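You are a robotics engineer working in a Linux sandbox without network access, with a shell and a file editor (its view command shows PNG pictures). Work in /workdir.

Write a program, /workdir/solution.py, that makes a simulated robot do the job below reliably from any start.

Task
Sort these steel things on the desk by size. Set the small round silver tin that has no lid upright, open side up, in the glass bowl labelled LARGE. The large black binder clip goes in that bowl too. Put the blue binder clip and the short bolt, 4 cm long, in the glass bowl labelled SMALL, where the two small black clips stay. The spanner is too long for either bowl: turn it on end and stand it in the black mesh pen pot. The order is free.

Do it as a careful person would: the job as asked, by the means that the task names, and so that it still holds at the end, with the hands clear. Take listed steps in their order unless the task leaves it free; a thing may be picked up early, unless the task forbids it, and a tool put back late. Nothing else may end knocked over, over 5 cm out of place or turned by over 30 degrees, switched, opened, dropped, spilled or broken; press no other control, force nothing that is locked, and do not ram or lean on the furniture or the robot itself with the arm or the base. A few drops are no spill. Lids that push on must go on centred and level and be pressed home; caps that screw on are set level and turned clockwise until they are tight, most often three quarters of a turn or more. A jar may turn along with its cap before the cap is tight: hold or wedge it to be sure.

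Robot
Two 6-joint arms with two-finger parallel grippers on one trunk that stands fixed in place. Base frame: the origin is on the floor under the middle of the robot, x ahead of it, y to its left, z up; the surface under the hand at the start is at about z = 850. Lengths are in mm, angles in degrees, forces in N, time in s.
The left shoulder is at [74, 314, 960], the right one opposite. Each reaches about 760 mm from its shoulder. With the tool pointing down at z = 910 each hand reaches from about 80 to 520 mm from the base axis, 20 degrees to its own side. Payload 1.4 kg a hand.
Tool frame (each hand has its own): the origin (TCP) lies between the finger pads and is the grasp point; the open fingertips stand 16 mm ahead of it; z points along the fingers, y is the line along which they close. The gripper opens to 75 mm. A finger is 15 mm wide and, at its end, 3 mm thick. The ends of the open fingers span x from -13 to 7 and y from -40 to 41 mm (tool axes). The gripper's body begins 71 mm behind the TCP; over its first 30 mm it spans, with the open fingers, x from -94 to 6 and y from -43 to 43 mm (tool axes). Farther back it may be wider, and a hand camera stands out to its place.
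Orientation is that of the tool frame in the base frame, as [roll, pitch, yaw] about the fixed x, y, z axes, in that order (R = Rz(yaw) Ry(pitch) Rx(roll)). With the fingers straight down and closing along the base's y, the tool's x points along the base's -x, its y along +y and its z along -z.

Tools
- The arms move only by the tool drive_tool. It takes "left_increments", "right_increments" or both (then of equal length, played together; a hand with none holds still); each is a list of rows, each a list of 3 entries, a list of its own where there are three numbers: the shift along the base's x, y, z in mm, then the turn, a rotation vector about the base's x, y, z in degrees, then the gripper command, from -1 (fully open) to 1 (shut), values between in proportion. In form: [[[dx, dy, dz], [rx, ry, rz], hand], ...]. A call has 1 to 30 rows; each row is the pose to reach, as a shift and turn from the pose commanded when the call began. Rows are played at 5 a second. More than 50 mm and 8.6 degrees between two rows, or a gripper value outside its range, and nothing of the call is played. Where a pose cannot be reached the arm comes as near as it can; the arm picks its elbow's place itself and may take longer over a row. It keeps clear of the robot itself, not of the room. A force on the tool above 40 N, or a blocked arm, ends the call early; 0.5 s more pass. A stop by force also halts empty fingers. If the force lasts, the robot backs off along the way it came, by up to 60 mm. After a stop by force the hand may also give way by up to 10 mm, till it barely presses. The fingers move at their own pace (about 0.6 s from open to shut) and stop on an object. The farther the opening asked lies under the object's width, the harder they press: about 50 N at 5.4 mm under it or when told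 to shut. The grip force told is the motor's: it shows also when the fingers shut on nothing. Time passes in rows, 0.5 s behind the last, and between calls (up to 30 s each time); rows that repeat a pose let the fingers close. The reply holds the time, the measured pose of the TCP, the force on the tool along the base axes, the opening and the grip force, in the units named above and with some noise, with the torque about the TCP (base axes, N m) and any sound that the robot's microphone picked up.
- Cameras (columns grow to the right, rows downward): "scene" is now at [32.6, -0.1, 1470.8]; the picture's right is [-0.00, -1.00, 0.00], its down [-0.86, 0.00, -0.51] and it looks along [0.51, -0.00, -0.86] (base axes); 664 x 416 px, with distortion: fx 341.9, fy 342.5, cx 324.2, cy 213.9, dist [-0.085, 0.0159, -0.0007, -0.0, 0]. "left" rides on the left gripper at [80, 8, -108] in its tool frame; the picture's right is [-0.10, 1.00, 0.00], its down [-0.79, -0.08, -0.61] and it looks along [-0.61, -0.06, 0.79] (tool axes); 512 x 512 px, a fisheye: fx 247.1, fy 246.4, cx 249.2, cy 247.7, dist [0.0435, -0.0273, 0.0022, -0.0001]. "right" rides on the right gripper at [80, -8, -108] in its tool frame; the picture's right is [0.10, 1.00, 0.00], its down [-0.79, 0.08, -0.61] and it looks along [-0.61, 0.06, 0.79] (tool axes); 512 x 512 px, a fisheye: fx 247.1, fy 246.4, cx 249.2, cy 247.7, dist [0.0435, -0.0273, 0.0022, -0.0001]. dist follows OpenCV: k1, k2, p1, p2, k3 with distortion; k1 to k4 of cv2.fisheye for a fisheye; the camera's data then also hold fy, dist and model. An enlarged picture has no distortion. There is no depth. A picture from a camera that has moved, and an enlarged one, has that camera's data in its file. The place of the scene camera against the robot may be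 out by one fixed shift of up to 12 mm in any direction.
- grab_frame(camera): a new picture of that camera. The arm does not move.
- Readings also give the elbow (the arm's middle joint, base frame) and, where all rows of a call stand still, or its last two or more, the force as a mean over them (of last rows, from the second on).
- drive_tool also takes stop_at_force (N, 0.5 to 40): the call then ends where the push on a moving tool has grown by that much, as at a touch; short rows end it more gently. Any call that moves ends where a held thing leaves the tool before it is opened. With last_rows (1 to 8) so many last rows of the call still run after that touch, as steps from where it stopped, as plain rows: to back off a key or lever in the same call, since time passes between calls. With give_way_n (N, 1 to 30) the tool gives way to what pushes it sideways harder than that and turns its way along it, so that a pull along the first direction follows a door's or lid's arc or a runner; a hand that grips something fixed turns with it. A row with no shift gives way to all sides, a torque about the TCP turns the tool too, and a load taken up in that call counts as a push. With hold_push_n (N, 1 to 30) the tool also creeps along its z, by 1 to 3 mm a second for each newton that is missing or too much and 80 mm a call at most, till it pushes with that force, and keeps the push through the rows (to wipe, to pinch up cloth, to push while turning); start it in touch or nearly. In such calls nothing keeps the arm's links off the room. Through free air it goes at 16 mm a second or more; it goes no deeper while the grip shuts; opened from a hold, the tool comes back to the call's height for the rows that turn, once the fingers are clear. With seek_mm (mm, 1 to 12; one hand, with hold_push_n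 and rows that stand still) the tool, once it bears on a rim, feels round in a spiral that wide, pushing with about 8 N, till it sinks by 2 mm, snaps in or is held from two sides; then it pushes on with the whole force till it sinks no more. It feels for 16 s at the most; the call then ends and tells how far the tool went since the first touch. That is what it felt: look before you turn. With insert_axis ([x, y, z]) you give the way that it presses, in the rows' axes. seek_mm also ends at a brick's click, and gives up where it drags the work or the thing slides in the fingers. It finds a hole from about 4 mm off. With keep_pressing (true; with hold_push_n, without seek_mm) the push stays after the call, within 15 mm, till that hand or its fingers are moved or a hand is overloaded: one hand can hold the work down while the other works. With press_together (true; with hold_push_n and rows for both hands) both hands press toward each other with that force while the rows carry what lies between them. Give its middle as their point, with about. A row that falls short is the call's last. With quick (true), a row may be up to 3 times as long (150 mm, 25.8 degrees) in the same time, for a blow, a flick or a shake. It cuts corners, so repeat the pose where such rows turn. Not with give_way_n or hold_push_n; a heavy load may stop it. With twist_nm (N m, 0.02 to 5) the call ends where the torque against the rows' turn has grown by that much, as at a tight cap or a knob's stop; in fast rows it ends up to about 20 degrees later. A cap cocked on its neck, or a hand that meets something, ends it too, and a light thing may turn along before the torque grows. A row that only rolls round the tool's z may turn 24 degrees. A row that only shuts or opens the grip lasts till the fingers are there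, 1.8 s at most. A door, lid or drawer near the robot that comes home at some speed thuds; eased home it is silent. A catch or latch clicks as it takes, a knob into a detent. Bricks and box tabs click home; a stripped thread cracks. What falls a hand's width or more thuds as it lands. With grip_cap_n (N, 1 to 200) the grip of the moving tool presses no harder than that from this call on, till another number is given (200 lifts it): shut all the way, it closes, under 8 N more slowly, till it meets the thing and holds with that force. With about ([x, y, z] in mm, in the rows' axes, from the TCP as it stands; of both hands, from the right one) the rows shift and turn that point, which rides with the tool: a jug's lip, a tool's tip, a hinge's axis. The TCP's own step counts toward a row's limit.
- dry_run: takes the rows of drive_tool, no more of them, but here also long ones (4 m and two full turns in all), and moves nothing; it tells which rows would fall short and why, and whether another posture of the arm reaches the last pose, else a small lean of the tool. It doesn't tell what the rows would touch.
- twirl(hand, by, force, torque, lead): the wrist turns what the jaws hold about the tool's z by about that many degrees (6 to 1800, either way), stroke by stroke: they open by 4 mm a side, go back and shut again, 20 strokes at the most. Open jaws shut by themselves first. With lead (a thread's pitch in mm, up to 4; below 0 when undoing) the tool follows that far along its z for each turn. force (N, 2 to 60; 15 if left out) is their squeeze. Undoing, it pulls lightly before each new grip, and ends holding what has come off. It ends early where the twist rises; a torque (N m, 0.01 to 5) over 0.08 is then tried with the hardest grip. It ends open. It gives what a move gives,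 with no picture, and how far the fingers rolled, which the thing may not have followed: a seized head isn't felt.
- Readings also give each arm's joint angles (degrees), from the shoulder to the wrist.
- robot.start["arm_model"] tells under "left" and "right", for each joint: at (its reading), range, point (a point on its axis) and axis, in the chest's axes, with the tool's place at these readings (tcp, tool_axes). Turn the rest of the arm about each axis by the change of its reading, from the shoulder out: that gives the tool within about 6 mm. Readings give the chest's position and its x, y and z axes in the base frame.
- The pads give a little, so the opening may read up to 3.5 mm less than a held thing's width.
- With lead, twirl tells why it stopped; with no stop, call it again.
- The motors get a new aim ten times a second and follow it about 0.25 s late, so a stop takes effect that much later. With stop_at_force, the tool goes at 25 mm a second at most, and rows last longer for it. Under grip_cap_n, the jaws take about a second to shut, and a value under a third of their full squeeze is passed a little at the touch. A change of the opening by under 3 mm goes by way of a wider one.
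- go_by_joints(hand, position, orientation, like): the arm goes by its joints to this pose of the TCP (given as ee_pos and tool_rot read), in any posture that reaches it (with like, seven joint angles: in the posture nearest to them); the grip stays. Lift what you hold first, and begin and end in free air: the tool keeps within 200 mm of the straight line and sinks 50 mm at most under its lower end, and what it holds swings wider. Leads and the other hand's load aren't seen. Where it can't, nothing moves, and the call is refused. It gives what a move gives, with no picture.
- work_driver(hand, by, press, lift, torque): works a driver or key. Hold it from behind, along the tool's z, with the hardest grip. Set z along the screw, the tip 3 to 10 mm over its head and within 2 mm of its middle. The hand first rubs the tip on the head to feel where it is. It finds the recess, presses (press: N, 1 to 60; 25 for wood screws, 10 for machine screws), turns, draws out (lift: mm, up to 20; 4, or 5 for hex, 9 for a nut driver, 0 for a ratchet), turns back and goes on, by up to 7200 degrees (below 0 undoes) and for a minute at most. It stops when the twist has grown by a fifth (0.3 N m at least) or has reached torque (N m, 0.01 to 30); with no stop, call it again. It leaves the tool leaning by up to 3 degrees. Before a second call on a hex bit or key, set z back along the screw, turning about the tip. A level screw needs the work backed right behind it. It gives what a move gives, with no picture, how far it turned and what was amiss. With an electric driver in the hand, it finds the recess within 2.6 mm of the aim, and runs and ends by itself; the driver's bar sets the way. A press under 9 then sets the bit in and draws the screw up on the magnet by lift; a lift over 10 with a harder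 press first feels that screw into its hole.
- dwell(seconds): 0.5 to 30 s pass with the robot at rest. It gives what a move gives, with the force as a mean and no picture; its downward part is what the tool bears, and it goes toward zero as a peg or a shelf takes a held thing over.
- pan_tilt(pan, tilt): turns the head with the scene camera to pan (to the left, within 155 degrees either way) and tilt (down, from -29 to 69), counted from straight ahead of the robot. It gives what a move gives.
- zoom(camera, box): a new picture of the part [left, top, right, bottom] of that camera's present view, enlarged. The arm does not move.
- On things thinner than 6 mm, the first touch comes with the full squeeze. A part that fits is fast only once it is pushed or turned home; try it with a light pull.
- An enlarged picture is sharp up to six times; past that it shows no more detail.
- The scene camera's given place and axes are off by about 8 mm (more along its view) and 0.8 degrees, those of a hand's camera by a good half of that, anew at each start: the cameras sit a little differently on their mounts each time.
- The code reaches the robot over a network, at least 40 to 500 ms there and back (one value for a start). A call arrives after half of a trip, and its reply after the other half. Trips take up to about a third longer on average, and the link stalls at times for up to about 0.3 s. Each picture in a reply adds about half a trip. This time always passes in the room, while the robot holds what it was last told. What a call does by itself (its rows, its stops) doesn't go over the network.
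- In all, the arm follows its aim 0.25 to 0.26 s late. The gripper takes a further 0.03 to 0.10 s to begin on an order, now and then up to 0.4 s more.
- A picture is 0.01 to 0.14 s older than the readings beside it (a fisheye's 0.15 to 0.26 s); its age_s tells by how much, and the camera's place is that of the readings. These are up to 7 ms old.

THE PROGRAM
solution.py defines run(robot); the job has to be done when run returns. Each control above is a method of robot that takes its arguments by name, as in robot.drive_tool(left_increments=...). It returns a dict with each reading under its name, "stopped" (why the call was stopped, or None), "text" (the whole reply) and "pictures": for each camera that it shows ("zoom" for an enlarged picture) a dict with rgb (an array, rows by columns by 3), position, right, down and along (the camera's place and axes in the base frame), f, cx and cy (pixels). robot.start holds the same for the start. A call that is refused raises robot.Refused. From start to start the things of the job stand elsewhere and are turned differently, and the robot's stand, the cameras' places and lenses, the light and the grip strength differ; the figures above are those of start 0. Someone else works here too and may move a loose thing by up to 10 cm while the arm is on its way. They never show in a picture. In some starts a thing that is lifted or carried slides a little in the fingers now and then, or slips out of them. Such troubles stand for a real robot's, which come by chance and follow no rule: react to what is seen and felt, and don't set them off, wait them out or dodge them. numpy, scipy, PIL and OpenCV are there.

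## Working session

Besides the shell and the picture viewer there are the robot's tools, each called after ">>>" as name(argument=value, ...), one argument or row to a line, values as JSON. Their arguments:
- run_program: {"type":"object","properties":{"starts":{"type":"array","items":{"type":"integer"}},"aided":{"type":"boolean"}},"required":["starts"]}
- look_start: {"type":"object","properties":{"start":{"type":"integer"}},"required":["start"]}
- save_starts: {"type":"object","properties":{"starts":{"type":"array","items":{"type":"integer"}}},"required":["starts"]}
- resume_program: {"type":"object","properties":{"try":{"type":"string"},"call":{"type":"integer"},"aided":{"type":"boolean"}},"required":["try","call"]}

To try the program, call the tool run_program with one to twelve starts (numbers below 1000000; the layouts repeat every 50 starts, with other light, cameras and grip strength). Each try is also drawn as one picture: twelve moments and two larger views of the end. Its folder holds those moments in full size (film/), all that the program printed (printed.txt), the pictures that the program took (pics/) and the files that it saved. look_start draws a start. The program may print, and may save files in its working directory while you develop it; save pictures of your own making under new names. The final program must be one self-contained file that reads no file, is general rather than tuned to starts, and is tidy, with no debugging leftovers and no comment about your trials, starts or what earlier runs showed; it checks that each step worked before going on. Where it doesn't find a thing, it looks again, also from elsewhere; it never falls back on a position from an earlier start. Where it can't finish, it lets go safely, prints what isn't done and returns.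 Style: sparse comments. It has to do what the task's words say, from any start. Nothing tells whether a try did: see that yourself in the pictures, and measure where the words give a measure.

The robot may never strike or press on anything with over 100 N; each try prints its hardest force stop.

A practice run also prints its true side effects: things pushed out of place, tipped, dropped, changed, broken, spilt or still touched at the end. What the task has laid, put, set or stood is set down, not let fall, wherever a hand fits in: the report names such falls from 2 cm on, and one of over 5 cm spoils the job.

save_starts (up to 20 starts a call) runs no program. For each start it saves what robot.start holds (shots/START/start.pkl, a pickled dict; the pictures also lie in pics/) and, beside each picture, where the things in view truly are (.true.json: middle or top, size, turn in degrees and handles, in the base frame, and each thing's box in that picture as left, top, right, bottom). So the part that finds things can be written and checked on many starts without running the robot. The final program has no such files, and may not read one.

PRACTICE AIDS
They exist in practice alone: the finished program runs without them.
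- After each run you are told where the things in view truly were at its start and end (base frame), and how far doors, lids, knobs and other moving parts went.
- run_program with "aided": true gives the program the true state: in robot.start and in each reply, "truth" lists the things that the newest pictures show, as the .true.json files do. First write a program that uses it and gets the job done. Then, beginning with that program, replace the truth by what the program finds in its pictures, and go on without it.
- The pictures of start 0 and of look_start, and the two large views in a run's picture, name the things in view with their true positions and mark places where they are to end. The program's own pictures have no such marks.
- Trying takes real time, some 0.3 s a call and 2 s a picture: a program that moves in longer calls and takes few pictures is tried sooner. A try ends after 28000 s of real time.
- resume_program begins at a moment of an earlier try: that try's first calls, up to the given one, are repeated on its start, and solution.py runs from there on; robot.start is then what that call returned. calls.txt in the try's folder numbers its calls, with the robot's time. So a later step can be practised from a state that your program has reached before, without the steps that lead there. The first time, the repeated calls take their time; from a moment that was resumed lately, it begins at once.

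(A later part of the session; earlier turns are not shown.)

>>> run_program(
  starts=[400,401,402,403,404,405,406,407,408,409,410,411],
)

```text
start 400: the program ran to its end; ended at 564 s after 386 calls; force stops 0; side effects: none; picture: runs/036_start400/film.png
truly, at the start (base frame, mm): silver disc tin middle [476.0, 340.0, 859.0], turned -1.0 degrees; LARGE bowl top [548.0, 189.0, 856.0], turned -7.0 degrees; large binder clip middle [389.0, 251.0, 857.0], turned 139.0 degrees; glass bowl middle [548.0, 189.0, 878.0], turned -7.0 degrees; blue binder clip middle [440.0, -184.0, 854.0], turned 117.0 degrees; glass bowl middle [541.0, -74.0, 878.0], turned -109.0 degrees; small bolt middle [370.0, -88.0, 856.0], turned -162.0 degrees; spanner middle [371.0, 133.0, 854.0], turned 92.0 degrees; pen pot middle [503.0, 60.0, 899.0], turned 6.0 degrees; blue binder clip lever middle [425.0, -191.0, 855.0], turned to -0.0 degrees (shut 0.0, open 160.0); blue binder clip lever middle [425.0, -191.0, 852.0], turned to -0.0 degrees (shut 0.0, open 160.0); blue binder clip jaw middle [440.0, -184.0, 856.0], turned to -0.0 degrees (shut 0.0, open 38.0); small binder clip jaw middle [555.0, -94.0, 867.0], turned to -0.0 degrees (shut 0.0, open 38.0); foam screen wiper middle [680.0, -420.0, 865.0]; usb stick middle [650.0, -500.0, 854.0], turned -65.0 degrees; large binder clip jaw middle [389.0, 250.0, 860.0], turned to -0.0 degrees (shut 0.0, open 38.0)
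truly, at the end (base frame, mm): silver disc tin middle [549.0, 177.0, 865.0], turned -149.0 degrees; LARGE bowl top [548.0, 189.0, 856.0], turned -8.0 degrees; large binder clip middle [558.0, 206.0, 867.0], turned 165.0 degrees; glass bowl middle [548.0, 189.0, 878.0], turned -8.0 degrees; blue binder clip middle [558.0, -63.0, 861.0], turned 109.0 degrees; glass bowl middle [541.0, -74.0, 878.0], turned -109.0 degrees; small bolt middle [529.0, -59.0, 861.0], turned -142.0 degrees; spanner middle [490.0, 46.0, 927.0], turned 35.0 degrees; pen pot middle [503.0, 60.0, 899.0], turned 6.0 degrees; pick-up magnet middle [640.0, 470.0, 872.0], turned -90.0 degrees; usb stick middle [650.0, -500.0, 854.0], turned -65.0 degrees; kitchen scale tare button middle [664.0, 545.0, 869.0], slid to -0.0 (shut 0.0, open 2.0); large binder clip jaw middle [558.0, 207.0, 871.0], turned to -0.0 degrees (shut 0.0, open 38.0); foam screen wiper middle [680.0, -420.0, 865.0]
truly, parts that move: blue binder clip lever turns from 0 (shut) to 160 (open) degrees: -0 at the start, -0 to -0 on the way, -0 at the end; blue binder clip lever turns from 0 (shut) to 160 (open) degrees: -0 at the start, -0 to -0 on the way, -0 at the end; blue binder clip jaw turns from 0 (shut) to 38 (open) degrees: -0 at the start, -0 to -0 on the way, -0 at the end; small binder clip jaw turns from 0 (shut) to 38 (open) degrees: -0 at the start, -0 to -0 on the way, -0 at the end; large binder clip jaw turns from 0 (shut) to 38 (open) degrees: -0 at the start, -0 to -0 on the way, -0 at the end; large binder clip lever turns from 0 (shut) to 160 (open) degrees: -0 at the start, -0 to -0 on the way, -0 at the end; large binder clip lever turns from 0 (shut) to 160 (open) degrees: -0 at the start, -0 to -0 on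 the way, -0 at the end; large binder clip lever turns from 0 (shut) to 160 (open) degrees: -0 at the start, -0 to -0 on the way, -0 at the end

start 401: the program ran to its end; ended at 548 s after 394 calls; force stops 0; side effects: none; picture: runs/036_start401/film.png
truly, at the start (base frame, mm): silver disc tin middle [507.0, 287.0, 859.0], turned -125.0 degrees; LARGE bowl top [549.0, 126.0, 856.0], turned 74.0 degrees; large binder clip middle [454.0, 84.0, 857.0], turned 56.0 degrees; glass bowl middle [549.0, 126.0, 878.0], turned 74.0 degrees; blue binder clip middle [459.0, -289.0, 854.0], turned 103.0 degrees; glass bowl middle [540.0, -270.0, 878.0], turned 1.0 degrees; small bolt middle [507.0, -129.0, 856.0], turned 110.0 degrees; spanner middle [382.0, 20.0, 854.0], turned -110.0 degrees; pen pot middle [570.0, -10.0, 899.0], turned -80.0 degrees; blue binder clip lever middle [443.0, -293.0, 855.0], turned to -0.0 degrees (shut 0.0, open 160.0); blue binder clip lever middle [443.0, -293.0, 852.0], turned to -0.0 degrees (shut 0.0, open 160.0); blue binder clip jaw middle [459.0, -289.0, 856.0], turned to -0.0 degrees (shut 0.0, open 38.0); small binder clip jaw middle [553.0, -250.0, 867.0], turned to -0.0 degrees (shut 0.0, open 38.0); pick-up magnet middle [640.0, 420.0, 872.0], turned -90.0 degrees; kitchen scale tare button middle [664.0, 495.0, 869.0], slid to -0.0 (shut 0.0, open 2.0); foam screen wiper middle [680.0, -470.0, 865.0]
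truly, at the end (base frame, mm): silver disc tin middle [560.0, 130.0, 865.0], turned -105.0 degrees; LARGE bowl top [549.0, 124.0, 856.0], turned 77.0 degrees; large binder clip middle [541.0, 105.0, 867.0], turned -23.0 degrees; glass bowl middle [549.0, 124.0, 878.0], turned 77.0 degrees; glass bowl middle [538.0, -268.0, 878.0], turned 1.0 degrees; spanner middle [557.0, 2.0, 926.0], turned -42.0 degrees; pen pot middle [570.0, -10.0, 899.0], turned -80.0 degrees; blue binder clip jaw middle [547.0, -290.0, 864.0], turned to -0.0 degrees (shut 0.0, open 38.0); pick-up magnet middle [640.0, 420.0, 872.0], turned -90.0 degrees; usb stick middle [650.0, -550.0, 854.0], turned -65.0 degrees; kitchen scale tare button middle [664.0, 495.0, 869.0], slid to -0.0 (shut 0.0, open 2.0); small binder clip jaw middle [551.0, -247.0, 867.0], turned to -0.0 degrees (shut 0.0, open 38.0); foam screen wiper middle [680.0, -470.0, 865.0]
truly, parts that move: blue binder clip lever turns from 0 (shut) to 160 (open) degrees: -0 at the start, -0 to -0 on the way, -0 at the end; blue binder clip lever turns from 0 (shut) to 160 (open) degrees: -0 at the start, -0 to -0 on the way, -0 at the end; blue binder clip jaw turns from 0 (shut) to 38 (open) degrees: -0 at the start, -0 to -0 on the way, -0 at the end; small binder clip jaw turns from 0 (shut) to 38 (open) degrees: -0 at the start, -0 to -0 on the way, -0 at the end; kitchen scale tare button slides from 0 (shut) to 2 (open) mm: -0 at the start, -0 to -0 on the way, -0 at the end; large binder clip jaw turns from 0 (shut) to 38 (open) degrees: -0 at the start, -0 to -0 on the way, -0 at the end; small binder clip lever turns from 0 (shut) to 160 (open) degrees: -0 at the start, -0 to -0 on the way, -0 at the end; large binder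 clip lever turns from 0 (shut) to 160 (open) degrees: -0 at the start, -0 to -0 on the way, -0 at the end
Looking again: the spanner is not where it was.

start 402: the program ran to its end; ended at 633 s after 366 calls; force stops 0; side effects: none; picture: runs/036_start402/film.png
truly, at the start (base frame, mm): silver disc tin middle [428.0, 299.0, 859.0], turned -14.0 degrees; LARGE bowl top [613.0, 110.0, 856.0], turned 6.0 degrees; large binder clip middle [560.0, 236.0, 857.0], turned -79.0 degrees; glass bowl middle [613.0, 110.0, 878.0], turned 6.0 degrees; blue binder clip middle [420.0, -159.0, 854.0], turned -34.0 degrees; glass bowl middle [530.0, -229.0, 878.0], turned 76.0 degrees; small bolt middle [431.0, -260.0, 856.0], turned -173.0 degrees; spanner middle [486.0, 3.0, 854.0], turned 114.0 degrees; pen pot middle [613.0, -45.0, 899.0], turned 12.0 degrees; blue binder clip jaw middle [420.0, -159.0, 856.0], turned to -0.0 degrees (shut 0.0, open 38.0); small binder clip jaw middle [532.0, -224.0, 862.0], turned to -0.0 degrees (shut 0.0, open 38.0); blue binder clip lever middle [430.0, -145.0, 855.0], turned to -0.0 degrees (shut 0.0, open 160.0); blue binder clip lever middle [429.0, -145.0, 852.0], turned to -0.0 degrees (shut 0.0, open 160.0); large binder clip jaw middle [561.0, 236.0, 860.0], turned to -0.0 degrees (shut 0.0, open 38.0); large binder clip lever middle [588.0, 241.0, 857.0], turned to -0.0 degrees (shut 0.0, open 160.0); large binder clip lever middle [587.0, 241.0, 852.0], turned to -0.0 degrees (shut 0.0, open 160.0)
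truly, at the end (base frame, mm): silver disc tin middle [623.0, 103.0, 865.0], turned -63.0 degrees; LARGE bowl top [614.0, 109.0, 856.0], turned 6.0 degrees; large binder clip middle [594.0, 111.0, 865.0], turned -95.0 degrees; glass bowl middle [614.0, 109.0, 878.0], turned 6.0 degrees; glass bowl middle [530.0, -236.0, 878.0], turned 75.0 degrees; small bolt middle [515.0, -246.0, 861.0], turned 121.0 degrees; spanner middle [621.0, -30.0, 926.0], turned -120.0 degrees; pen pot middle [613.0, -45.0, 899.0], turned 12.0 degrees; blue binder clip jaw middle [542.0, -242.0, 864.0], turned to -0.0 degrees (shut 0.0, open 38.0); small binder clip jaw middle [533.0, -231.0, 862.0], turned to -0.0 degrees (shut 0.0, open 38.0)
truly, parts that move: blue binder clip jaw turns from 0 (shut) to 38 (open) degrees: -0 at the start, -0 to -0 on the way, -0 at the end; small binder clip jaw turns from 0 (shut) to 38 (open) degrees: -0 at the start, -0 to -0 on the way, -0 at the end; blue binder clip lever turns from 0 (shut) to 160 (open) degrees: -0 at the start, -0 to -0 on the way, -0 at the end; blue binder clip lever turns from 0 (shut) to 160 (open) degrees: -0 at the start, -0 to -0 on the way, -0 at the end; large binder clip jaw turns from 0 (shut) to 38 (open) degrees: -0 at the start, -0 to -0 on the way, -0 at the end; large binder clip lever turns from 0 (shut) to 160 (open) degrees: -0 at the start, -0 to -0 on the way, -0 at the end; large binder clip lever turns from 0 (shut) to 160 (open) degrees: -0 at the start, -0 to -0 on the way, 0 at the end; large binder clip lever turns from 0 (shut) to 160 (open) degrees: -0 at the start, -0 to -0 on the way, -0 at the end

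start 403: the program ran to its end; ended at 498 s after 366 calls; force stops 0; side effects: none; picture: runs/036_start403/film.png
truly, at the start (base frame, mm): silver disc tin middle [536.0, 367.0, 859.0], turned 171.0 degrees; LARGE bowl top [594.0, 156.0, 856.0], turned 122.0 degrees; large binder clip middle [440.0, 173.0, 857.0], turned -135.0 degrees; glass bowl middle [594.0, 156.0, 878.0], turned 122.0 degrees; glass bowl middle [578.0, -250.0, 878.0], turned -180.0 degrees; small bolt middle [503.0, -150.0, 856.0], turned 28.0 degrees; spanner middle [454.0, 37.0, 854.0], turned -115.0 degrees; pen pot middle [626.0, 6.0, 899.0], turned -79.0 degrees; foam screen wiper middle [730.0, -470.0, 865.0]; large binder clip jaw middle [441.0, 172.0, 860.0], turned to -0.0 degrees (shut 0.0, open 38.0); usb stick middle [700.0, -550.0, 854.0], turned -65.0 degrees; pick-up magnet middle [690.0, 420.0, 872.0], turned -90.0 degrees; large binder clip lever middle [460.0, 153.0, 857.0], turned to -0.0 degrees (shut 0.0, open 160.0); large binder clip lever middle [460.0, 153.0, 852.0], turned to -0.0 degrees (shut 0.0, open 160.0); cell tester middle [719.0, 725.0, 862.0], turned -90.0 degrees; cell tester test button middle [740.0, 694.0, 876.0], slid to -0.0 (shut 0.0, open 5.0)
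truly, at the end (base frame, mm): silver disc tin middle [601.0, 148.0, 865.0], turned 164.0 degrees; LARGE bowl top [593.0, 157.0, 856.0], turned 121.0 degrees; large binder clip middle [593.0, 177.0, 867.0], turned -175.0 degrees; glass bowl middle [593.0, 157.0, 878.0], turned 121.0 degrees; glass bowl middle [578.0, -250.0, 878.0], turned -180.0 degrees; spanner middle [638.0, -6.0, 926.0], turned 141.0 degrees; pen pot middle [626.0, 6.0, 899.0], turned -79.0 degrees
truly, parts that move: large binder clip jaw turns from 0 (shut) to 38 (open) degrees: -0 at the start, -0 to -0 on the way, -0 at the end; large binder clip lever turns from 0 (shut) to 160 (open) degrees: -0 at the start, -0 to -0 on the way, -0 at the end; large binder clip lever turns from 0 (shut) to 160 (open) degrees: -0 at the start, -0 to -0 on the way, -0 at the end; cell tester test button slides from 0 (shut) to 5 (open) mm: -0 at the start, -0 to -0 on the way, -0 at the end; blue binder clip lever turns from 0 (shut) to 160 (open) degrees: -0 at the start, -0 to -0 on the way, -0 at the end; blue binder clip lever turns from 0 (shut) to 160 (open) degrees: -0 at the start, -0 to -0 on the way, -0 at the end; blue binder clip jaw turns from 0 (shut) to 38 (open) degrees: -0 at the start, -0 to -0 on the way, -0 at the end; small binder clip jaw turns from 0 (shut) to 38 (open) degrees: -0 at the start, -0 to -0 on the way, -0 at the end

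start 404: the program ran to its end; ended at 607 s after 367 calls; force stops 0; side effects: none; picture: runs/036_start404/film.png
truly, at the start (base frame, mm): silver disc tin middle [481.0, 268.0, 859.0], turned -160.0 degrees; LARGE bowl top [650.0, 170.0, 856.0], turned -90.0 degrees; large binder clip middle [564.0, 190.0, 857.0], turned -117.0 degrees; glass bowl middle [650.0, 170.0, 878.0], turned -90.0 degrees; blue binder clip middle [501.0, -128.0, 854.0], turned 2.0 degrees; glass bowl middle [660.0, -234.0, 878.0], turned 179.0 degrees; small bolt middle [463.0, -77.0, 856.0], turned 67.0 degrees; spanner middle [520.0, 20.0, 854.0], turned -90.0 degrees; pen pot middle [634.0, 23.0, 899.0], turned 44.0 degrees; blue binder clip jaw middle [501.0, -128.0, 856.0], turned to -0.0 degrees (shut 0.0, open 38.0); blue binder clip lever middle [500.0, -111.0, 855.0], turned to -0.0 degrees (shut 0.0, open 160.0); foam screen wiper middle [780.0, -470.0, 865.0]; usb stick middle [750.0, -550.0, 854.0], turned -65.0 degrees; large binder clip jaw middle [565.0, 189.0, 860.0], turned to -0.0 degrees (shut 0.0, open 38.0); pick-up magnet middle [740.0, 420.0, 872.0], turned -90.0 degrees
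truly, at the end (base frame, mm): silver disc tin middle [662.0, 170.0, 865.0], turned -162.0 degrees; glass bowl middle [650.0, 170.0, 878.0], turned -90.0 degrees; glass bowl middle [660.0, -234.0, 878.0], turned 179.0 degrees; spanner middle [629.0, -7.0, 937.0], turned 50.0 degrees; pen pot middle [634.0, 23.0, 899.0], turned 44.0 degrees
truly, parts that move: blue binder clip jaw turns from 0 (shut) to 38 (open) degrees: -0 at the start, -0 to -0 on the way, -0 at the end; blue binder clip lever turns from 0 (shut) to 160 (open) degrees: -0 at the start, -0 to -0 on the way, 0 at the end; large binder clip jaw turns from 0 (shut) to 38 (open) degrees: -0 at the start, -0 to -0 on the way, -0 at the end; large binder clip lever turns from 0 (shut) to 160 (open) degrees: -0 at the start, -0 to -0 on the way, -0 at the end; large binder clip lever turns from 0 (shut) to 160 (open) degrees: -0 at the start, -0 to -0 on the way, -0 at the end; blue binder clip lever turns from 0 (shut) to 160 (open) degrees: -0 at the start, -0 to -0 on the way, -0 at the end; blue binder clip lever turns from 0 (shut) to 160 (open) degrees: -0 at the start, -0 to -0 on the way, -0 at the end; kitchen scale tare button slides from 0 (shut) to 2 (open) mm: -0 at the start, -0 to -0 on the way, -0 at the end

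start 405: the program ran to its end; ended at 731 s after 422 calls; force stops 0; side effects: none; picture: runs/036_start405/film.png
truly, at the start (base frame, mm): silver disc tin middle [459.0, 295.0, 859.0], turned 178.0 degrees; LARGE bowl top [534.0, 82.0, 856.0], turned -86.0 degrees; large binder clip middle [423.0, 163.0, 857.0], turned -135.0 degrees; glass bowl middle [534.0, 82.0, 878.0], turned -86.0 degrees; blue binder clip middle [476.0, -283.0, 854.0], turned 21.0 degrees; glass bowl middle [524.0, -163.0, 878.0], turned -125.0 degrees; small bolt middle [396.0, -222.0, 856.0], turned -79.0 degrees; spanner middle [398.0, -6.0, 854.0], turned -98.0 degrees; pen pot middle [560.0, -30.0, 899.0], turned -90.0 degrees; blue binder clip jaw middle [476.0, -282.0, 856.0], turned to -0.0 degrees (shut 0.0, open 38.0); blue binder clip lever middle [470.0, -267.0, 855.0], turned to -0.0 degrees (shut 0.0, open 160.0); blue binder clip lever middle [470.0, -267.0, 852.0], turned to -0.0 degrees (shut 0.0, open 160.0); small binder clip jaw middle [532.0, -186.0, 867.0], turned to -0.0 degrees (shut 0.0, open 38.0); kitchen scale tare button middle [664.0, 445.0, 869.0], slid to -0.0 (shut 0.0, open 2.0); pick-up magnet middle [640.0, 370.0, 872.0], turned -90.0 degrees; foam screen wiper middle [680.0, -520.0, 865.0]
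truly, at the end (base frame, mm): silver disc tin middle [543.0, 74.0, 865.0], turned 159.0 degrees; LARGE bowl top [534.0, 83.0, 856.0], turned -87.0 degrees; large binder clip middle [534.0, 103.0, 867.0], turned -171.0 degrees; glass bowl middle [534.0, 83.0, 878.0], turned -87.0 degrees; blue binder clip middle [544.0, -165.0, 860.0], turned 13.0 degrees; glass bowl middle [525.0, -161.0, 878.0], turned -126.0 degrees; small bolt middle [517.0, -141.0, 861.0], turned 29.0 degrees; spanner middle [546.0, -57.0, 939.0], turned 44.0 degrees; pen pot middle [560.0, -30.0, 899.0], turned -90.0 degrees; pick-up magnet middle [640.0, 370.0, 872.0], turned -90.0 degrees; usb stick middle [650.0, -600.0, 854.0], turned -65.0 degrees; kitchen scale tare button middle [664.0, 445.0, 869.0], slid to -0.0 (shut 0.0, open 2.0); foam screen wiper middle [680.0, -520.0, 865.0]; small binder clip jaw middle [533.0, -184.0, 867.0], turned to -0.0 degrees (shut 0.0, open 38.0); small binder clip middle [533.0, -184.0, 865.0], turned 41.0 degrees; small binder clip lever middle [522.0, -171.0, 867.0], turned to -0.0 degrees (shut 0.0, open 160.0)
truly, parts that move: blue binder clip jaw turns from 0 (shut) to 38 (open) degrees: -0 at the start, -0 to -0 on the way, -0 at the end; blue binder clip lever turns from 0 (shut) to 160 (open) degrees: -0 at the start, -0 to -0 on the way, -0 at the end; blue binder clip lever turns from 0 (shut) to 160 (open) degrees: -0 at the start, -0 to -0 on the way, -0 at the end; small binder clip jaw turns from 0 (shut) to 38 (open) degrees: -0 at the start, -0 to -0 on the way, -0 at the end; kitchen scale tare button slides from 0 (shut) to 2 (open) mm: -0 at the start, -0 to -0 on the way, -0 at the end; large binder clip jaw turns from 0 (shut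) to 38 (open) degrees: -0 at the start, -0 to -0 on the way, -0 at the end; large binder clip lever turns from 0 (shut) to 160 (open) degrees: -0 at the start, -0 to -0 on the way, -0 at the end; large binder clip lever turns from 0 (shut) to 160 (open) degrees: -0 at the start, -0 to -0 on the way, -0 at the end
Looking again: the right arm stopped: stopped in row 8 (right hand): the held thing left the tool; the commanded pose is now the measured one.

start 406: the program ran to its end; ended at 541 s after 362 calls; force stops 0; side effects: none; picture: runs/036_start406/film.png
truly, at the start (base frame, mm): silver disc tin middle [463.0, 220.0, 859.0], turned -18.0 degrees; LARGE bowl top [570.0, 112.0, 856.0], turned 84.0 degrees; large binder clip middle [532.0, 7.0, 857.0], turned -170.0 degrees; glass bowl middle [570.0, 112.0, 878.0], turned 84.0 degrees; blue binder clip middle [433.0, -297.0, 854.0], turned -121.0 degrees; glass bowl middle [581.0, -201.0, 878.0], turned 62.0 degrees; small bolt middle [476.0, -151.0, 856.0], turned 29.0 degrees; spanner middle [442.0, 21.0, 854.0], turned 117.0 degrees; pen pot middle [622.0, -29.0, 899.0], turned 78.0 degrees; blue binder clip jaw middle [433.0, -297.0, 856.0], turned to -0.0 degrees (shut 0.0, open 38.0); blue binder clip lever middle [447.0, -306.0, 855.0], turned to -0.0 degrees (shut 0.0, open 160.0); blue binder clip lever middle [447.0, -306.0, 852.0], turned to -0.0 degrees (shut 0.0, open 160.0); small binder clip jaw middle [584.0, -197.0, 862.0], turned to -0.0 degrees (shut 0.0, open 38.0); pick-up magnet middle [690.0, 370.0, 872.0], turned -90.0 degrees; large binder clip lever middle [537.0, -21.0, 857.0], turned to -0.0 degrees (shut 0.0, open 160.0); large binder clip lever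 middle [537.0, -21.0, 852.0], turned to -0.0 degrees (shut 0.0, open 160.0)
truly, at the end (base frame, mm): silver disc tin middle [580.0, 105.0, 865.0], turned -18.0 degrees; LARGE bowl top [570.0, 112.0, 856.0], turned 84.0 degrees; large binder clip middle [559.0, 126.0, 867.0], turned -129.0 degrees; glass bowl middle [570.0, 112.0, 878.0], turned 84.0 degrees; blue binder clip middle [591.0, -213.0, 862.0], turned -134.0 degrees; glass bowl middle [582.0, -205.0, 878.0], turned 65.0 degrees; small bolt middle [576.0, -226.0, 862.0], turned -22.0 degrees; spanner middle [573.0, -80.0, 927.0], turned 36.0 degrees; pen pot middle [559.0, -91.0, 899.0], turned 78.0 degrees; usb stick middle [700.0, -600.0, 854.0], turned -65.0 degrees; pick-up magnet middle [690.0, 370.0, 872.0], turned -90.0 degrees; kitchen scale tare button middle [714.0, 445.0, 869.0], slid to -0.0 (shut 0.0, open 2.0)
truly, parts that move: blue binder clip jaw turns from 0 (shut) to 38 (open) degrees: -0 at the start, -0 to -0 on the way, -0 at the end; blue binder clip lever turns from 0 (shut) to 160 (open) degrees: -0 at the start, -0 to -0 on the way, -0 at the end; blue binder clip lever turns from 0 (shut) to 160 (open) degrees: -0 at the start, -0 to -0 on the way, -0 at the end; small binder clip jaw turns from 0 (shut) to 38 (open) degrees: -0 at the start, -0 to -0 on the way, -0 at the end; large binder clip lever turns from 0 (shut) to 160 (open) degrees: -0 at the start, -0 to -0 on the way, -0 at the end; large binder clip lever turns from 0 (shut) to 160 (open) degrees: -0 at the start, -0 to -0 on the way, -0 at the end; large binder clip jaw turns from 0 (shut) to 38 (open) degrees: -0 at the start, -0 to -0 on the way, -0 at the end; small binder clip lever turns from 0 (shut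) to 160 (open) degrees: -0 at the start, -0 to -0 on the way, -0 at the end

start 407: the program ran to its end; ended at 486 s after 368 calls; force stops 0; side effects: none; picture: runs/036_start407/film.png
truly, at the start (base frame, mm): silver disc tin middle [448.0, 458.0, 859.0], turned 94.0 degrees; LARGE bowl top [570.0, 242.0, 856.0], turned -1.0 degrees; large binder clip middle [370.0, 229.0, 857.0], turned -85.0 degrees; glass bowl middle [570.0, 242.0, 878.0], turned -1.0 degrees; blue binder clip middle [442.0, -310.0, 854.0], turned -25.0 degrees; glass bowl middle [519.0, -60.0, 878.0], turned 157.0 degrees; small bolt middle [413.0, -23.0, 856.0], turned -17.0 degrees; spanner middle [385.0, 101.0, 854.0], turned -96.0 degrees; pen pot middle [495.0, 102.0, 899.0], turned -17.0 degrees; blue binder clip jaw middle [443.0, -309.0, 856.0], turned to -0.0 degrees (shut 0.0, open 38.0); blue binder clip lever middle [450.0, -294.0, 855.0], turned to -0.0 degrees (shut 0.0, open 160.0); blue binder clip lever middle [450.0, -294.0, 852.0], turned to -0.0 degrees (shut 0.0, open 160.0); small binder clip jaw middle [515.0, -57.0, 862.0], turned to -0.0 degrees (shut 0.0, open 38.0); foam screen wiper middle [680.0, -420.0, 865.0]; usb stick middle [650.0, -500.0, 854.0], turned -65.0 degrees; large binder clip jaw middle [371.0, 229.0, 860.0], turned to -0.0 degrees (shut 0.0, open 38.0)
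truly, at the end (base frame, mm): silver disc tin middle [581.0, 246.0, 865.0], turned 54.0 degrees; LARGE bowl top [570.0, 242.0, 856.0], turned -1.0 degrees; large binder clip middle [562.0, 223.0, 867.0], turned -27.0 degrees; glass bowl middle [570.0, 242.0, 878.0], turned -1.0 degrees; glass bowl middle [520.0, -60.0, 878.0], turned 158.0 degrees; small bolt middle [530.0, -78.0, 862.0], turned 22.0 degrees; spanner middle [478.0, 98.0, 926.0], turned 14.0 degrees; pen pot middle [495.0, 102.0, 899.0], turned -17.0 degrees; usb stick middle [650.0, -500.0, 854.0], turned -65.0 degrees; pick-up magnet middle [640.0, 470.0, 872.0], turned -90.0 degrees; kitchen scale tare button middle [664.0, 545.0, 869.0], slid to -0.0 (shut 0.0, open 2.0); large binder clip lever middle [571.0, 240.0, 888.0], turned to -0.0 degrees (shut 0.0, open 160.0); large binder clip lever middle [573.0, 243.0, 884.0], turned to 0.0 degrees (shut 0.0, open 160.0); foam screen wiper middle [680.0, -420.0, 865.0]; large binder clip jaw middle [561.0, 221.0, 871.0], turned to -0.0 degrees (shut 0.0, open 38.0)
truly, parts that move: blue binder clip jaw turns from 0 (shut) to 38 (open) degrees: -0 at the start, -0 to -0 on the way, -0 at the end; blue binder clip lever turns from 0 (shut) to 160 (open) degrees: -0 at the start, -0 to -0 on the way, -0 at the end; blue binder clip lever turns from 0 (shut) to 160 (open) degrees: -0 at the start, -0 to -0 on the way, -0 at the end; small binder clip jaw turns from 0 (shut) to 38 (open) degrees: -0 at the start, -0 to -0 on the way, -0 at the end; large binder clip jaw turns from 0 (shut) to 38 (open) degrees: -0 at the start, -0 to -0 on the way, -0 at the end; large binder clip lever turns from 0 (shut) to 160 (open) degrees: -0 at the start,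 -0 to -0 on the way, -0 at the end; large binder clip lever turns from 0 (shut) to 160 (open) degrees: -0 at the start, -0 to -0 on the way, -0 at the end; large binder clip lever turns from 0 (shut) to 160 (open) degrees: -0 at the start, -0 to -0 on the way, 0 at the end

start 408: the program ran to its end; ended at 653 s after 361 calls; force stops 0; side effects: none; picture: runs/036_start408/film.png
truly, at the start (base frame, mm): silver disc tin middle [595.0, 430.0, 859.0], turned 136.0 degrees; LARGE bowl top [600.0, 262.0, 856.0], turned -44.0 degrees; large binder clip middle [467.0, 344.0, 857.0], turned 52.0 degrees; glass bowl middle [600.0, 262.0, 878.0], turned -44.0 degrees; blue binder clip middle [565.0, -78.0, 854.0], turned -102.0 degrees; glass bowl middle [643.0, -197.0, 878.0], turned -15.0 degrees; small bolt middle [597.0, -63.0, 856.0], turned 94.0 degrees; spanner middle [443.0, 50.0, 854.0], turned 65.0 degrees; pen pot middle [588.0, 43.0, 899.0], turned 164.0 degrees; blue binder clip jaw middle [565.0, -78.0, 856.0], turned to -0.0 degrees (shut 0.0, open 38.0); small binder clip jaw middle [662.0, -182.0, 867.0], turned to -0.0 degrees (shut 0.0, open 38.0); large binder clip lever middle [445.0, 362.0, 857.0], turned to -0.0 degrees (shut 0.0, open 160.0); large binder clip lever middle [445.0, 362.0, 852.0], turned to -0.0 degrees (shut 0.0, open 160.0); large binder clip jaw middle [466.0, 345.0, 860.0], turned to -0.0 degrees (shut 0.0, open 38.0); foam screen wiper middle [730.0, -420.0, 865.0]; usb stick middle [700.0, -500.0, 854.0], turned -65.0 degrees
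truly, at the end (base frame, mm): silver disc tin middle [613.0, 262.0, 865.0], turned 115.0 degrees; glass bowl middle [604.0, 261.0, 878.0], turned -42.0 degrees; glass bowl middle [643.0, -196.0, 878.0], turned -16.0 degrees; small bolt middle [660.0, -207.0, 861.0], turned -124.0 degrees; spanner middle [580.0, 28.0, 926.0], turned 61.0 degrees; pen pot middle [588.0, 43.0, 899.0], turned 164.0 degrees; large binder clip lever middle [606.0, 265.0, 881.0], turned to -0.0 degrees (shut 0.0, open 160.0); pick-up magnet middle [690.0, 470.0, 872.0], turned -90.0 degrees; usb stick middle [700.0, -500.0, 854.0], turned -65.0 degrees
truly, parts that move: blue binder clip jaw turns from 0 (shut) to 38 (open) degrees: -0 at the start, -0 to -0 on the way, -0 at the end; small binder clip jaw turns from 0 (shut) to 38 (open) degrees: -0 at the start, -0 to -0 on the way, -0 at the end; large binder clip lever turns from 0 (shut) to 160 (open) degrees: -0 at the start, -0 to -0 on the way, -0 at the end; large binder clip lever turns from 0 (shut) to 160 (open) degrees: -0 at the start, -0 to -0 on the way, -0 at the end; large binder clip jaw turns from 0 (shut) to 38 (open) degrees: -0 at the start, -0 to -0 on the way, -0 at the end; blue binder clip lever turns from 0 (shut) to 160 (open) degrees: 0 at the start, 0 to 0 on the way, 0 at the end; blue binder clip lever turns from 0 (shut) to 160 (open) degrees: -0 at the start, -0 to -0 on the way, -0 at the end; small binder clip lever turns from 0 (shut) to 160 (open) degrees: -0 at the start, -0 to -0 on the way, -0 at the end

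start 409: the program ran to its end; ended at 565 s after 378 calls; force stops 0; side effects: none; picture: runs/036_start409/film.png
truly, at the start (base frame, mm): silver disc tin middle [411.0, 240.0, 859.0], turned -85.0 degrees; LARGE bowl top [550.0, 155.0, 856.0], turned 141.0 degrees; large binder clip middle [375.0, 22.0, 857.0], turned -114.0 degrees; glass bowl middle [550.0, 155.0, 878.0], turned 141.0 degrees; blue binder clip middle [415.0, -333.0, 854.0], turned -115.0 degrees; glass bowl middle [535.0, -181.0, 878.0], turned 80.0 degrees; small bolt middle [434.0, -174.0, 856.0], turned -140.0 degrees; spanner middle [438.0, -14.0, 854.0], turned -95.0 degrees; pen pot middle [566.0, -49.0, 899.0], turned -179.0 degrees; blue binder clip jaw middle [415.0, -334.0, 856.0], turned to -0.0 degrees (shut 0.0, open 38.0); blue binder clip lever middle [431.0, -341.0, 855.0], turned to -0.0 degrees (shut 0.0, open 160.0); blue binder clip lever middle [430.0, -341.0, 852.0], turned to -0.0 degrees (shut 0.0, open 160.0); small binder clip jaw middle [537.0, -176.0, 862.0], turned to -0.0 degrees (shut 0.0, open 38.0); large binder clip jaw middle [376.0, 22.0, 860.0], turned to -0.0 degrees (shut 0.0, open 38.0); large binder clip lever middle [401.0, 10.0, 857.0], turned to -0.0 degrees (shut 0.0, open 160.0); large binder clip lever middle [401.0, 10.0, 852.0], turned to -0.0 degrees (shut 0.0, open 160.0)
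truly, at the end (base frame, mm): silver disc tin middle [557.0, 145.0, 865.0], turned 125.0 degrees; LARGE bowl top [550.0, 155.0, 856.0], turned 141.0 degrees; large binder clip middle [536.0, 166.0, 867.0], turned -135.0 degrees; glass bowl middle [550.0, 155.0, 878.0], turned 141.0 degrees; blue binder clip middle [544.0, -190.0, 862.0], turned -113.0 degrees; glass bowl middle [534.0, -183.0, 878.0], turned 81.0 degrees; small bolt middle [521.0, -193.0, 861.0], turned 127.0 degrees; spanner middle [591.0, -30.0, 938.0], turned -150.0 degrees; pen pot middle [566.0, -49.0, 899.0], turned -179.0 degrees; usb stick middle [650.0, -600.0, 854.0], turned -65.0 degrees; pick-up magnet middle [640.0, 370.0, 872.0], turned -90.0 degrees; kitchen scale tare button middle [664.0, 445.0, 869.0], slid to -0.0 (shut 0.0, open 2.0); foam screen wiper middle [680.0, -520.0, 865.0]; blue binder clip jaw middle [544.0, -190.0, 864.0], turned to -0.0 degrees (shut 0.0, open 38.0); small binder clip lever middle [520.0, -170.0, 860.0], turned to -0.0 degrees (shut 0.0, open 160.0); blue binder clip lever middle [558.0, -196.0, 869.0], turned to -0.0 degrees (shut 0.0, open 160.0)
truly, parts that move: blue binder clip jaw turns from 0 (shut) to 38 (open) degrees: -0 at the start, -0 to -0 on the way, -0 at the end; blue binder clip lever turns from 0 (shut) to 160 (open) degrees: -0 at the start, -0 to -0 on the way, -0 at the end; blue binder clip lever turns from 0 (shut) to 160 (open) degrees: -0 at the start, -0 to -0 on the way, -0 at the end; small binder clip jaw turns from 0 (shut) to 38 (open) degrees: -0 at the start, -0 to -0 on the way, -0 at the end; large binder clip jaw turns from 0 (shut) to 38 (open) degrees: -0 at the start, -0 to -0 on the way, -0 at the end; large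 binder clip lever turns from 0 (shut) to 160 (open) degrees: -0 at the start, -0 to -0 on the way, -0 at the end; large binder clip lever turns from 0 (shut) to 160 (open) degrees: -0 at the start, -0 to -0 on the way, -0 at the end; kitchen scale tare button slides from 0 (shut) to 2 (open) mm: -0 at the start, -0 to -0 on the way, -0 at the end

start 410: the program ran to its end; ended at 495 s after 372 calls; force stops 0; side effects: none; picture: runs/036_start410/film.png
truly, at the start (base frame, mm): silver disc tin middle [471.0, 260.0, 859.0], turned 175.0 degrees; LARGE bowl top [621.0, 245.0, 856.0], turned 175.0 degrees; large binder clip middle [422.0, 36.0, 857.0], turned -165.0 degrees; glass bowl middle [621.0, 245.0, 878.0], turned 175.0 degrees; blue binder clip middle [445.0, -384.0, 854.0], turned -141.0 degrees; glass bowl middle [580.0, -247.0, 878.0], turned 97.0 degrees; small bolt middle [441.0, -292.0, 856.0], turned 106.0 degrees; spanner middle [460.0, -135.0, 854.0], turned 89.0 degrees; pen pot middle [539.0, 65.0, 899.0], turned 88.0 degrees; blue binder clip jaw middle [445.0, -385.0, 856.0], turned to -0.0 degrees (shut 0.0, open 38.0); large binder clip jaw middle [422.0, 35.0, 860.0], turned to -0.0 degrees (shut 0.0, open 38.0); large binder clip lever middle [429.0, 9.0, 857.0], turned to -0.0 degrees (shut 0.0, open 160.0); large binder clip lever middle [429.0, 9.0, 852.0], turned to -0.0 degrees (shut 0.0, open 160.0); pick-up magnet middle [690.0, 370.0, 872.0], turned -90.0 degrees; foam screen wiper middle [730.0, -520.0, 865.0]; usb stick middle [700.0, -600.0, 854.0], turned -65.0 degrees
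truly, at the end (base frame, mm): silver disc tin middle [633.0, 244.0, 865.0], turned -144.0 degrees; LARGE bowl top [621.0, 245.0, 856.0], turned 175.0 degrees; large binder clip middle [604.0, 248.0, 867.0], turned -110.0 degrees; glass bowl middle [621.0, 245.0, 878.0], turned 175.0 degrees; glass bowl middle [581.0, -248.0, 878.0], turned 97.0 degrees; spanner middle [504.0, 35.0, 939.0], turned -111.0 degrees; pen pot middle [490.0, 6.0, 899.0], turned 89.0 degrees; blue binder clip jaw middle [594.0, -249.0, 864.0], turned to -0.0 degrees (shut 0.0, open 38.0)
truly, parts that move: blue binder clip jaw turns from 0 (shut) to 38 (open) degrees: -0 at the start, -0 to -0 on the way, -0 at the end; large binder clip jaw turns from 0 (shut) to 38 (open) degrees: -0 at the start, -0 to -0 on the way, -0 at the end; large binder clip lever turns from 0 (shut) to 160 (open) degrees: -0 at the start, -0 to -0 on the way, -0 at the end; large binder clip lever turns from 0 (shut) to 160 (open) degrees: -0 at the start, -0 to -0 on the way, -0 at the end; blue binder clip lever turns from 0 (shut) to 160 (open) degrees: -0 at the start, -0 to -0 on the way, -0 at the end; blue binder clip lever turns from 0 (shut) to 160 (open) degrees: -0 at the start, -0 to -0 on the way, -0 at the end; small binder clip lever turns from 0 (shut) to 160 (open) degrees: -0 at the start, -0 to -0 on the way, -0 at the end; small binder clip lever turns from 0 (shut) to 160 (open) degrees: -0 at the start, -0 to -0 on the way, -0 at the end

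start 411: the program ran to its end; ended at 483 s after 372 calls; force stops 0; side effects: none; picture: runs/036_start411/film.png
truly, at the start (base frame, mm): silver disc tin middle [528.0, 247.0, 859.0], turned 15.0 degrees; LARGE bowl top [577.0, 115.0, 856.0], turned 117.0 degrees; large binder clip middle [427.0, 240.0, 857.0], turned -67.0 degrees; glass bowl middle [577.0, 115.0, 878.0], turned 117.0 degrees; blue binder clip middle [609.0, -270.0, 854.0], turned 46.0 degrees; glass bowl middle [538.0, -176.0, 878.0], turned 71.0 degrees; small bolt middle [518.0, -78.0, 856.0], turned 171.0 degrees; spanner middle [455.0, 38.0, 854.0], turned 93.0 degrees; pen pot middle [600.0, -17.0, 899.0], turned -102.0 degrees; large binder clip jaw middle [428.0, 240.0, 860.0], turned to -0.0 degrees (shut 0.0, open 38.0); large binder clip lever middle [453.0, 251.0, 857.0], turned to -0.0 degrees (shut 0.0, open 160.0); large binder clip lever middle [453.0, 251.0, 852.0], turned to -0.0 degrees (shut 0.0, open 160.0); blue binder clip jaw middle [609.0, -270.0, 856.0], turned to -0.0 degrees (shut 0.0, open 38.0); pick-up magnet middle [690.0, 370.0, 872.0], turned -90.0 degrees; kitchen scale tare button middle [714.0, 445.0, 869.0], slid to -0.0 (shut 0.0, open 2.0); foam screen wiper middle [730.0, -520.0, 865.0]
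truly, at the end (base frame, mm): silver disc tin middle [588.0, 109.0, 865.0], turned 45.0 degrees; LARGE bowl top [577.0, 115.0, 856.0], turned 117.0 degrees; large binder clip middle [559.0, 116.0, 867.0], turned -102.0 degrees; glass bowl middle [577.0, 115.0, 878.0], turned 117.0 degrees; blue binder clip middle [563.0, -175.0, 861.0], turned 101.0 degrees; glass bowl middle [538.0, -178.0, 878.0], turned 70.0 degrees; small bolt middle [528.0, -195.0, 861.0], turned 147.0 degrees; spanner middle [603.0, -47.0, 938.0], turned 83.0 degrees; pen pot middle [600.0, -17.0, 899.0], turned -102.0 degrees; pick-up magnet middle [690.0, 370.0, 872.0], turned -90.0 degrees
truly, parts that move: large binder clip jaw turns from 0 (shut) to 38 (open) degrees: -0 at the start, -0 to -0 on the way, -0 at the end; large binder clip lever turns from 0 (shut) to 160 (open) degrees: -0 at the start, -0 to -0 on the way, -0 at the end; large binder clip lever turns from 0 (shut) to 160 (open) degrees: -0 at the start, -0 to -0 on the way, -0 at the end; blue binder clip jaw turns from 0 (shut) to 38 (open) degrees: -0 at the start, -0 to -0 on the way, -0 at the end; kitchen scale tare button slides from 0 (shut) to 2 (open) mm: -0 at the start, -0 to -0 on the way, -0 at the end; small binder clip lever turns from 0 (shut) to 160 (open) degrees: -0 at the start, -0 to -0 on the way, -0 at the end; small binder clip jaw turns from 0 (shut) to 38 (open) degrees: -0 at the start, -0 to -0 on the way, -0 at the end; large binder clip lever turns from 0 (shut) to 160 (open) degrees: -0 at the start, -0 to -0 on the way, -0 at the end
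```

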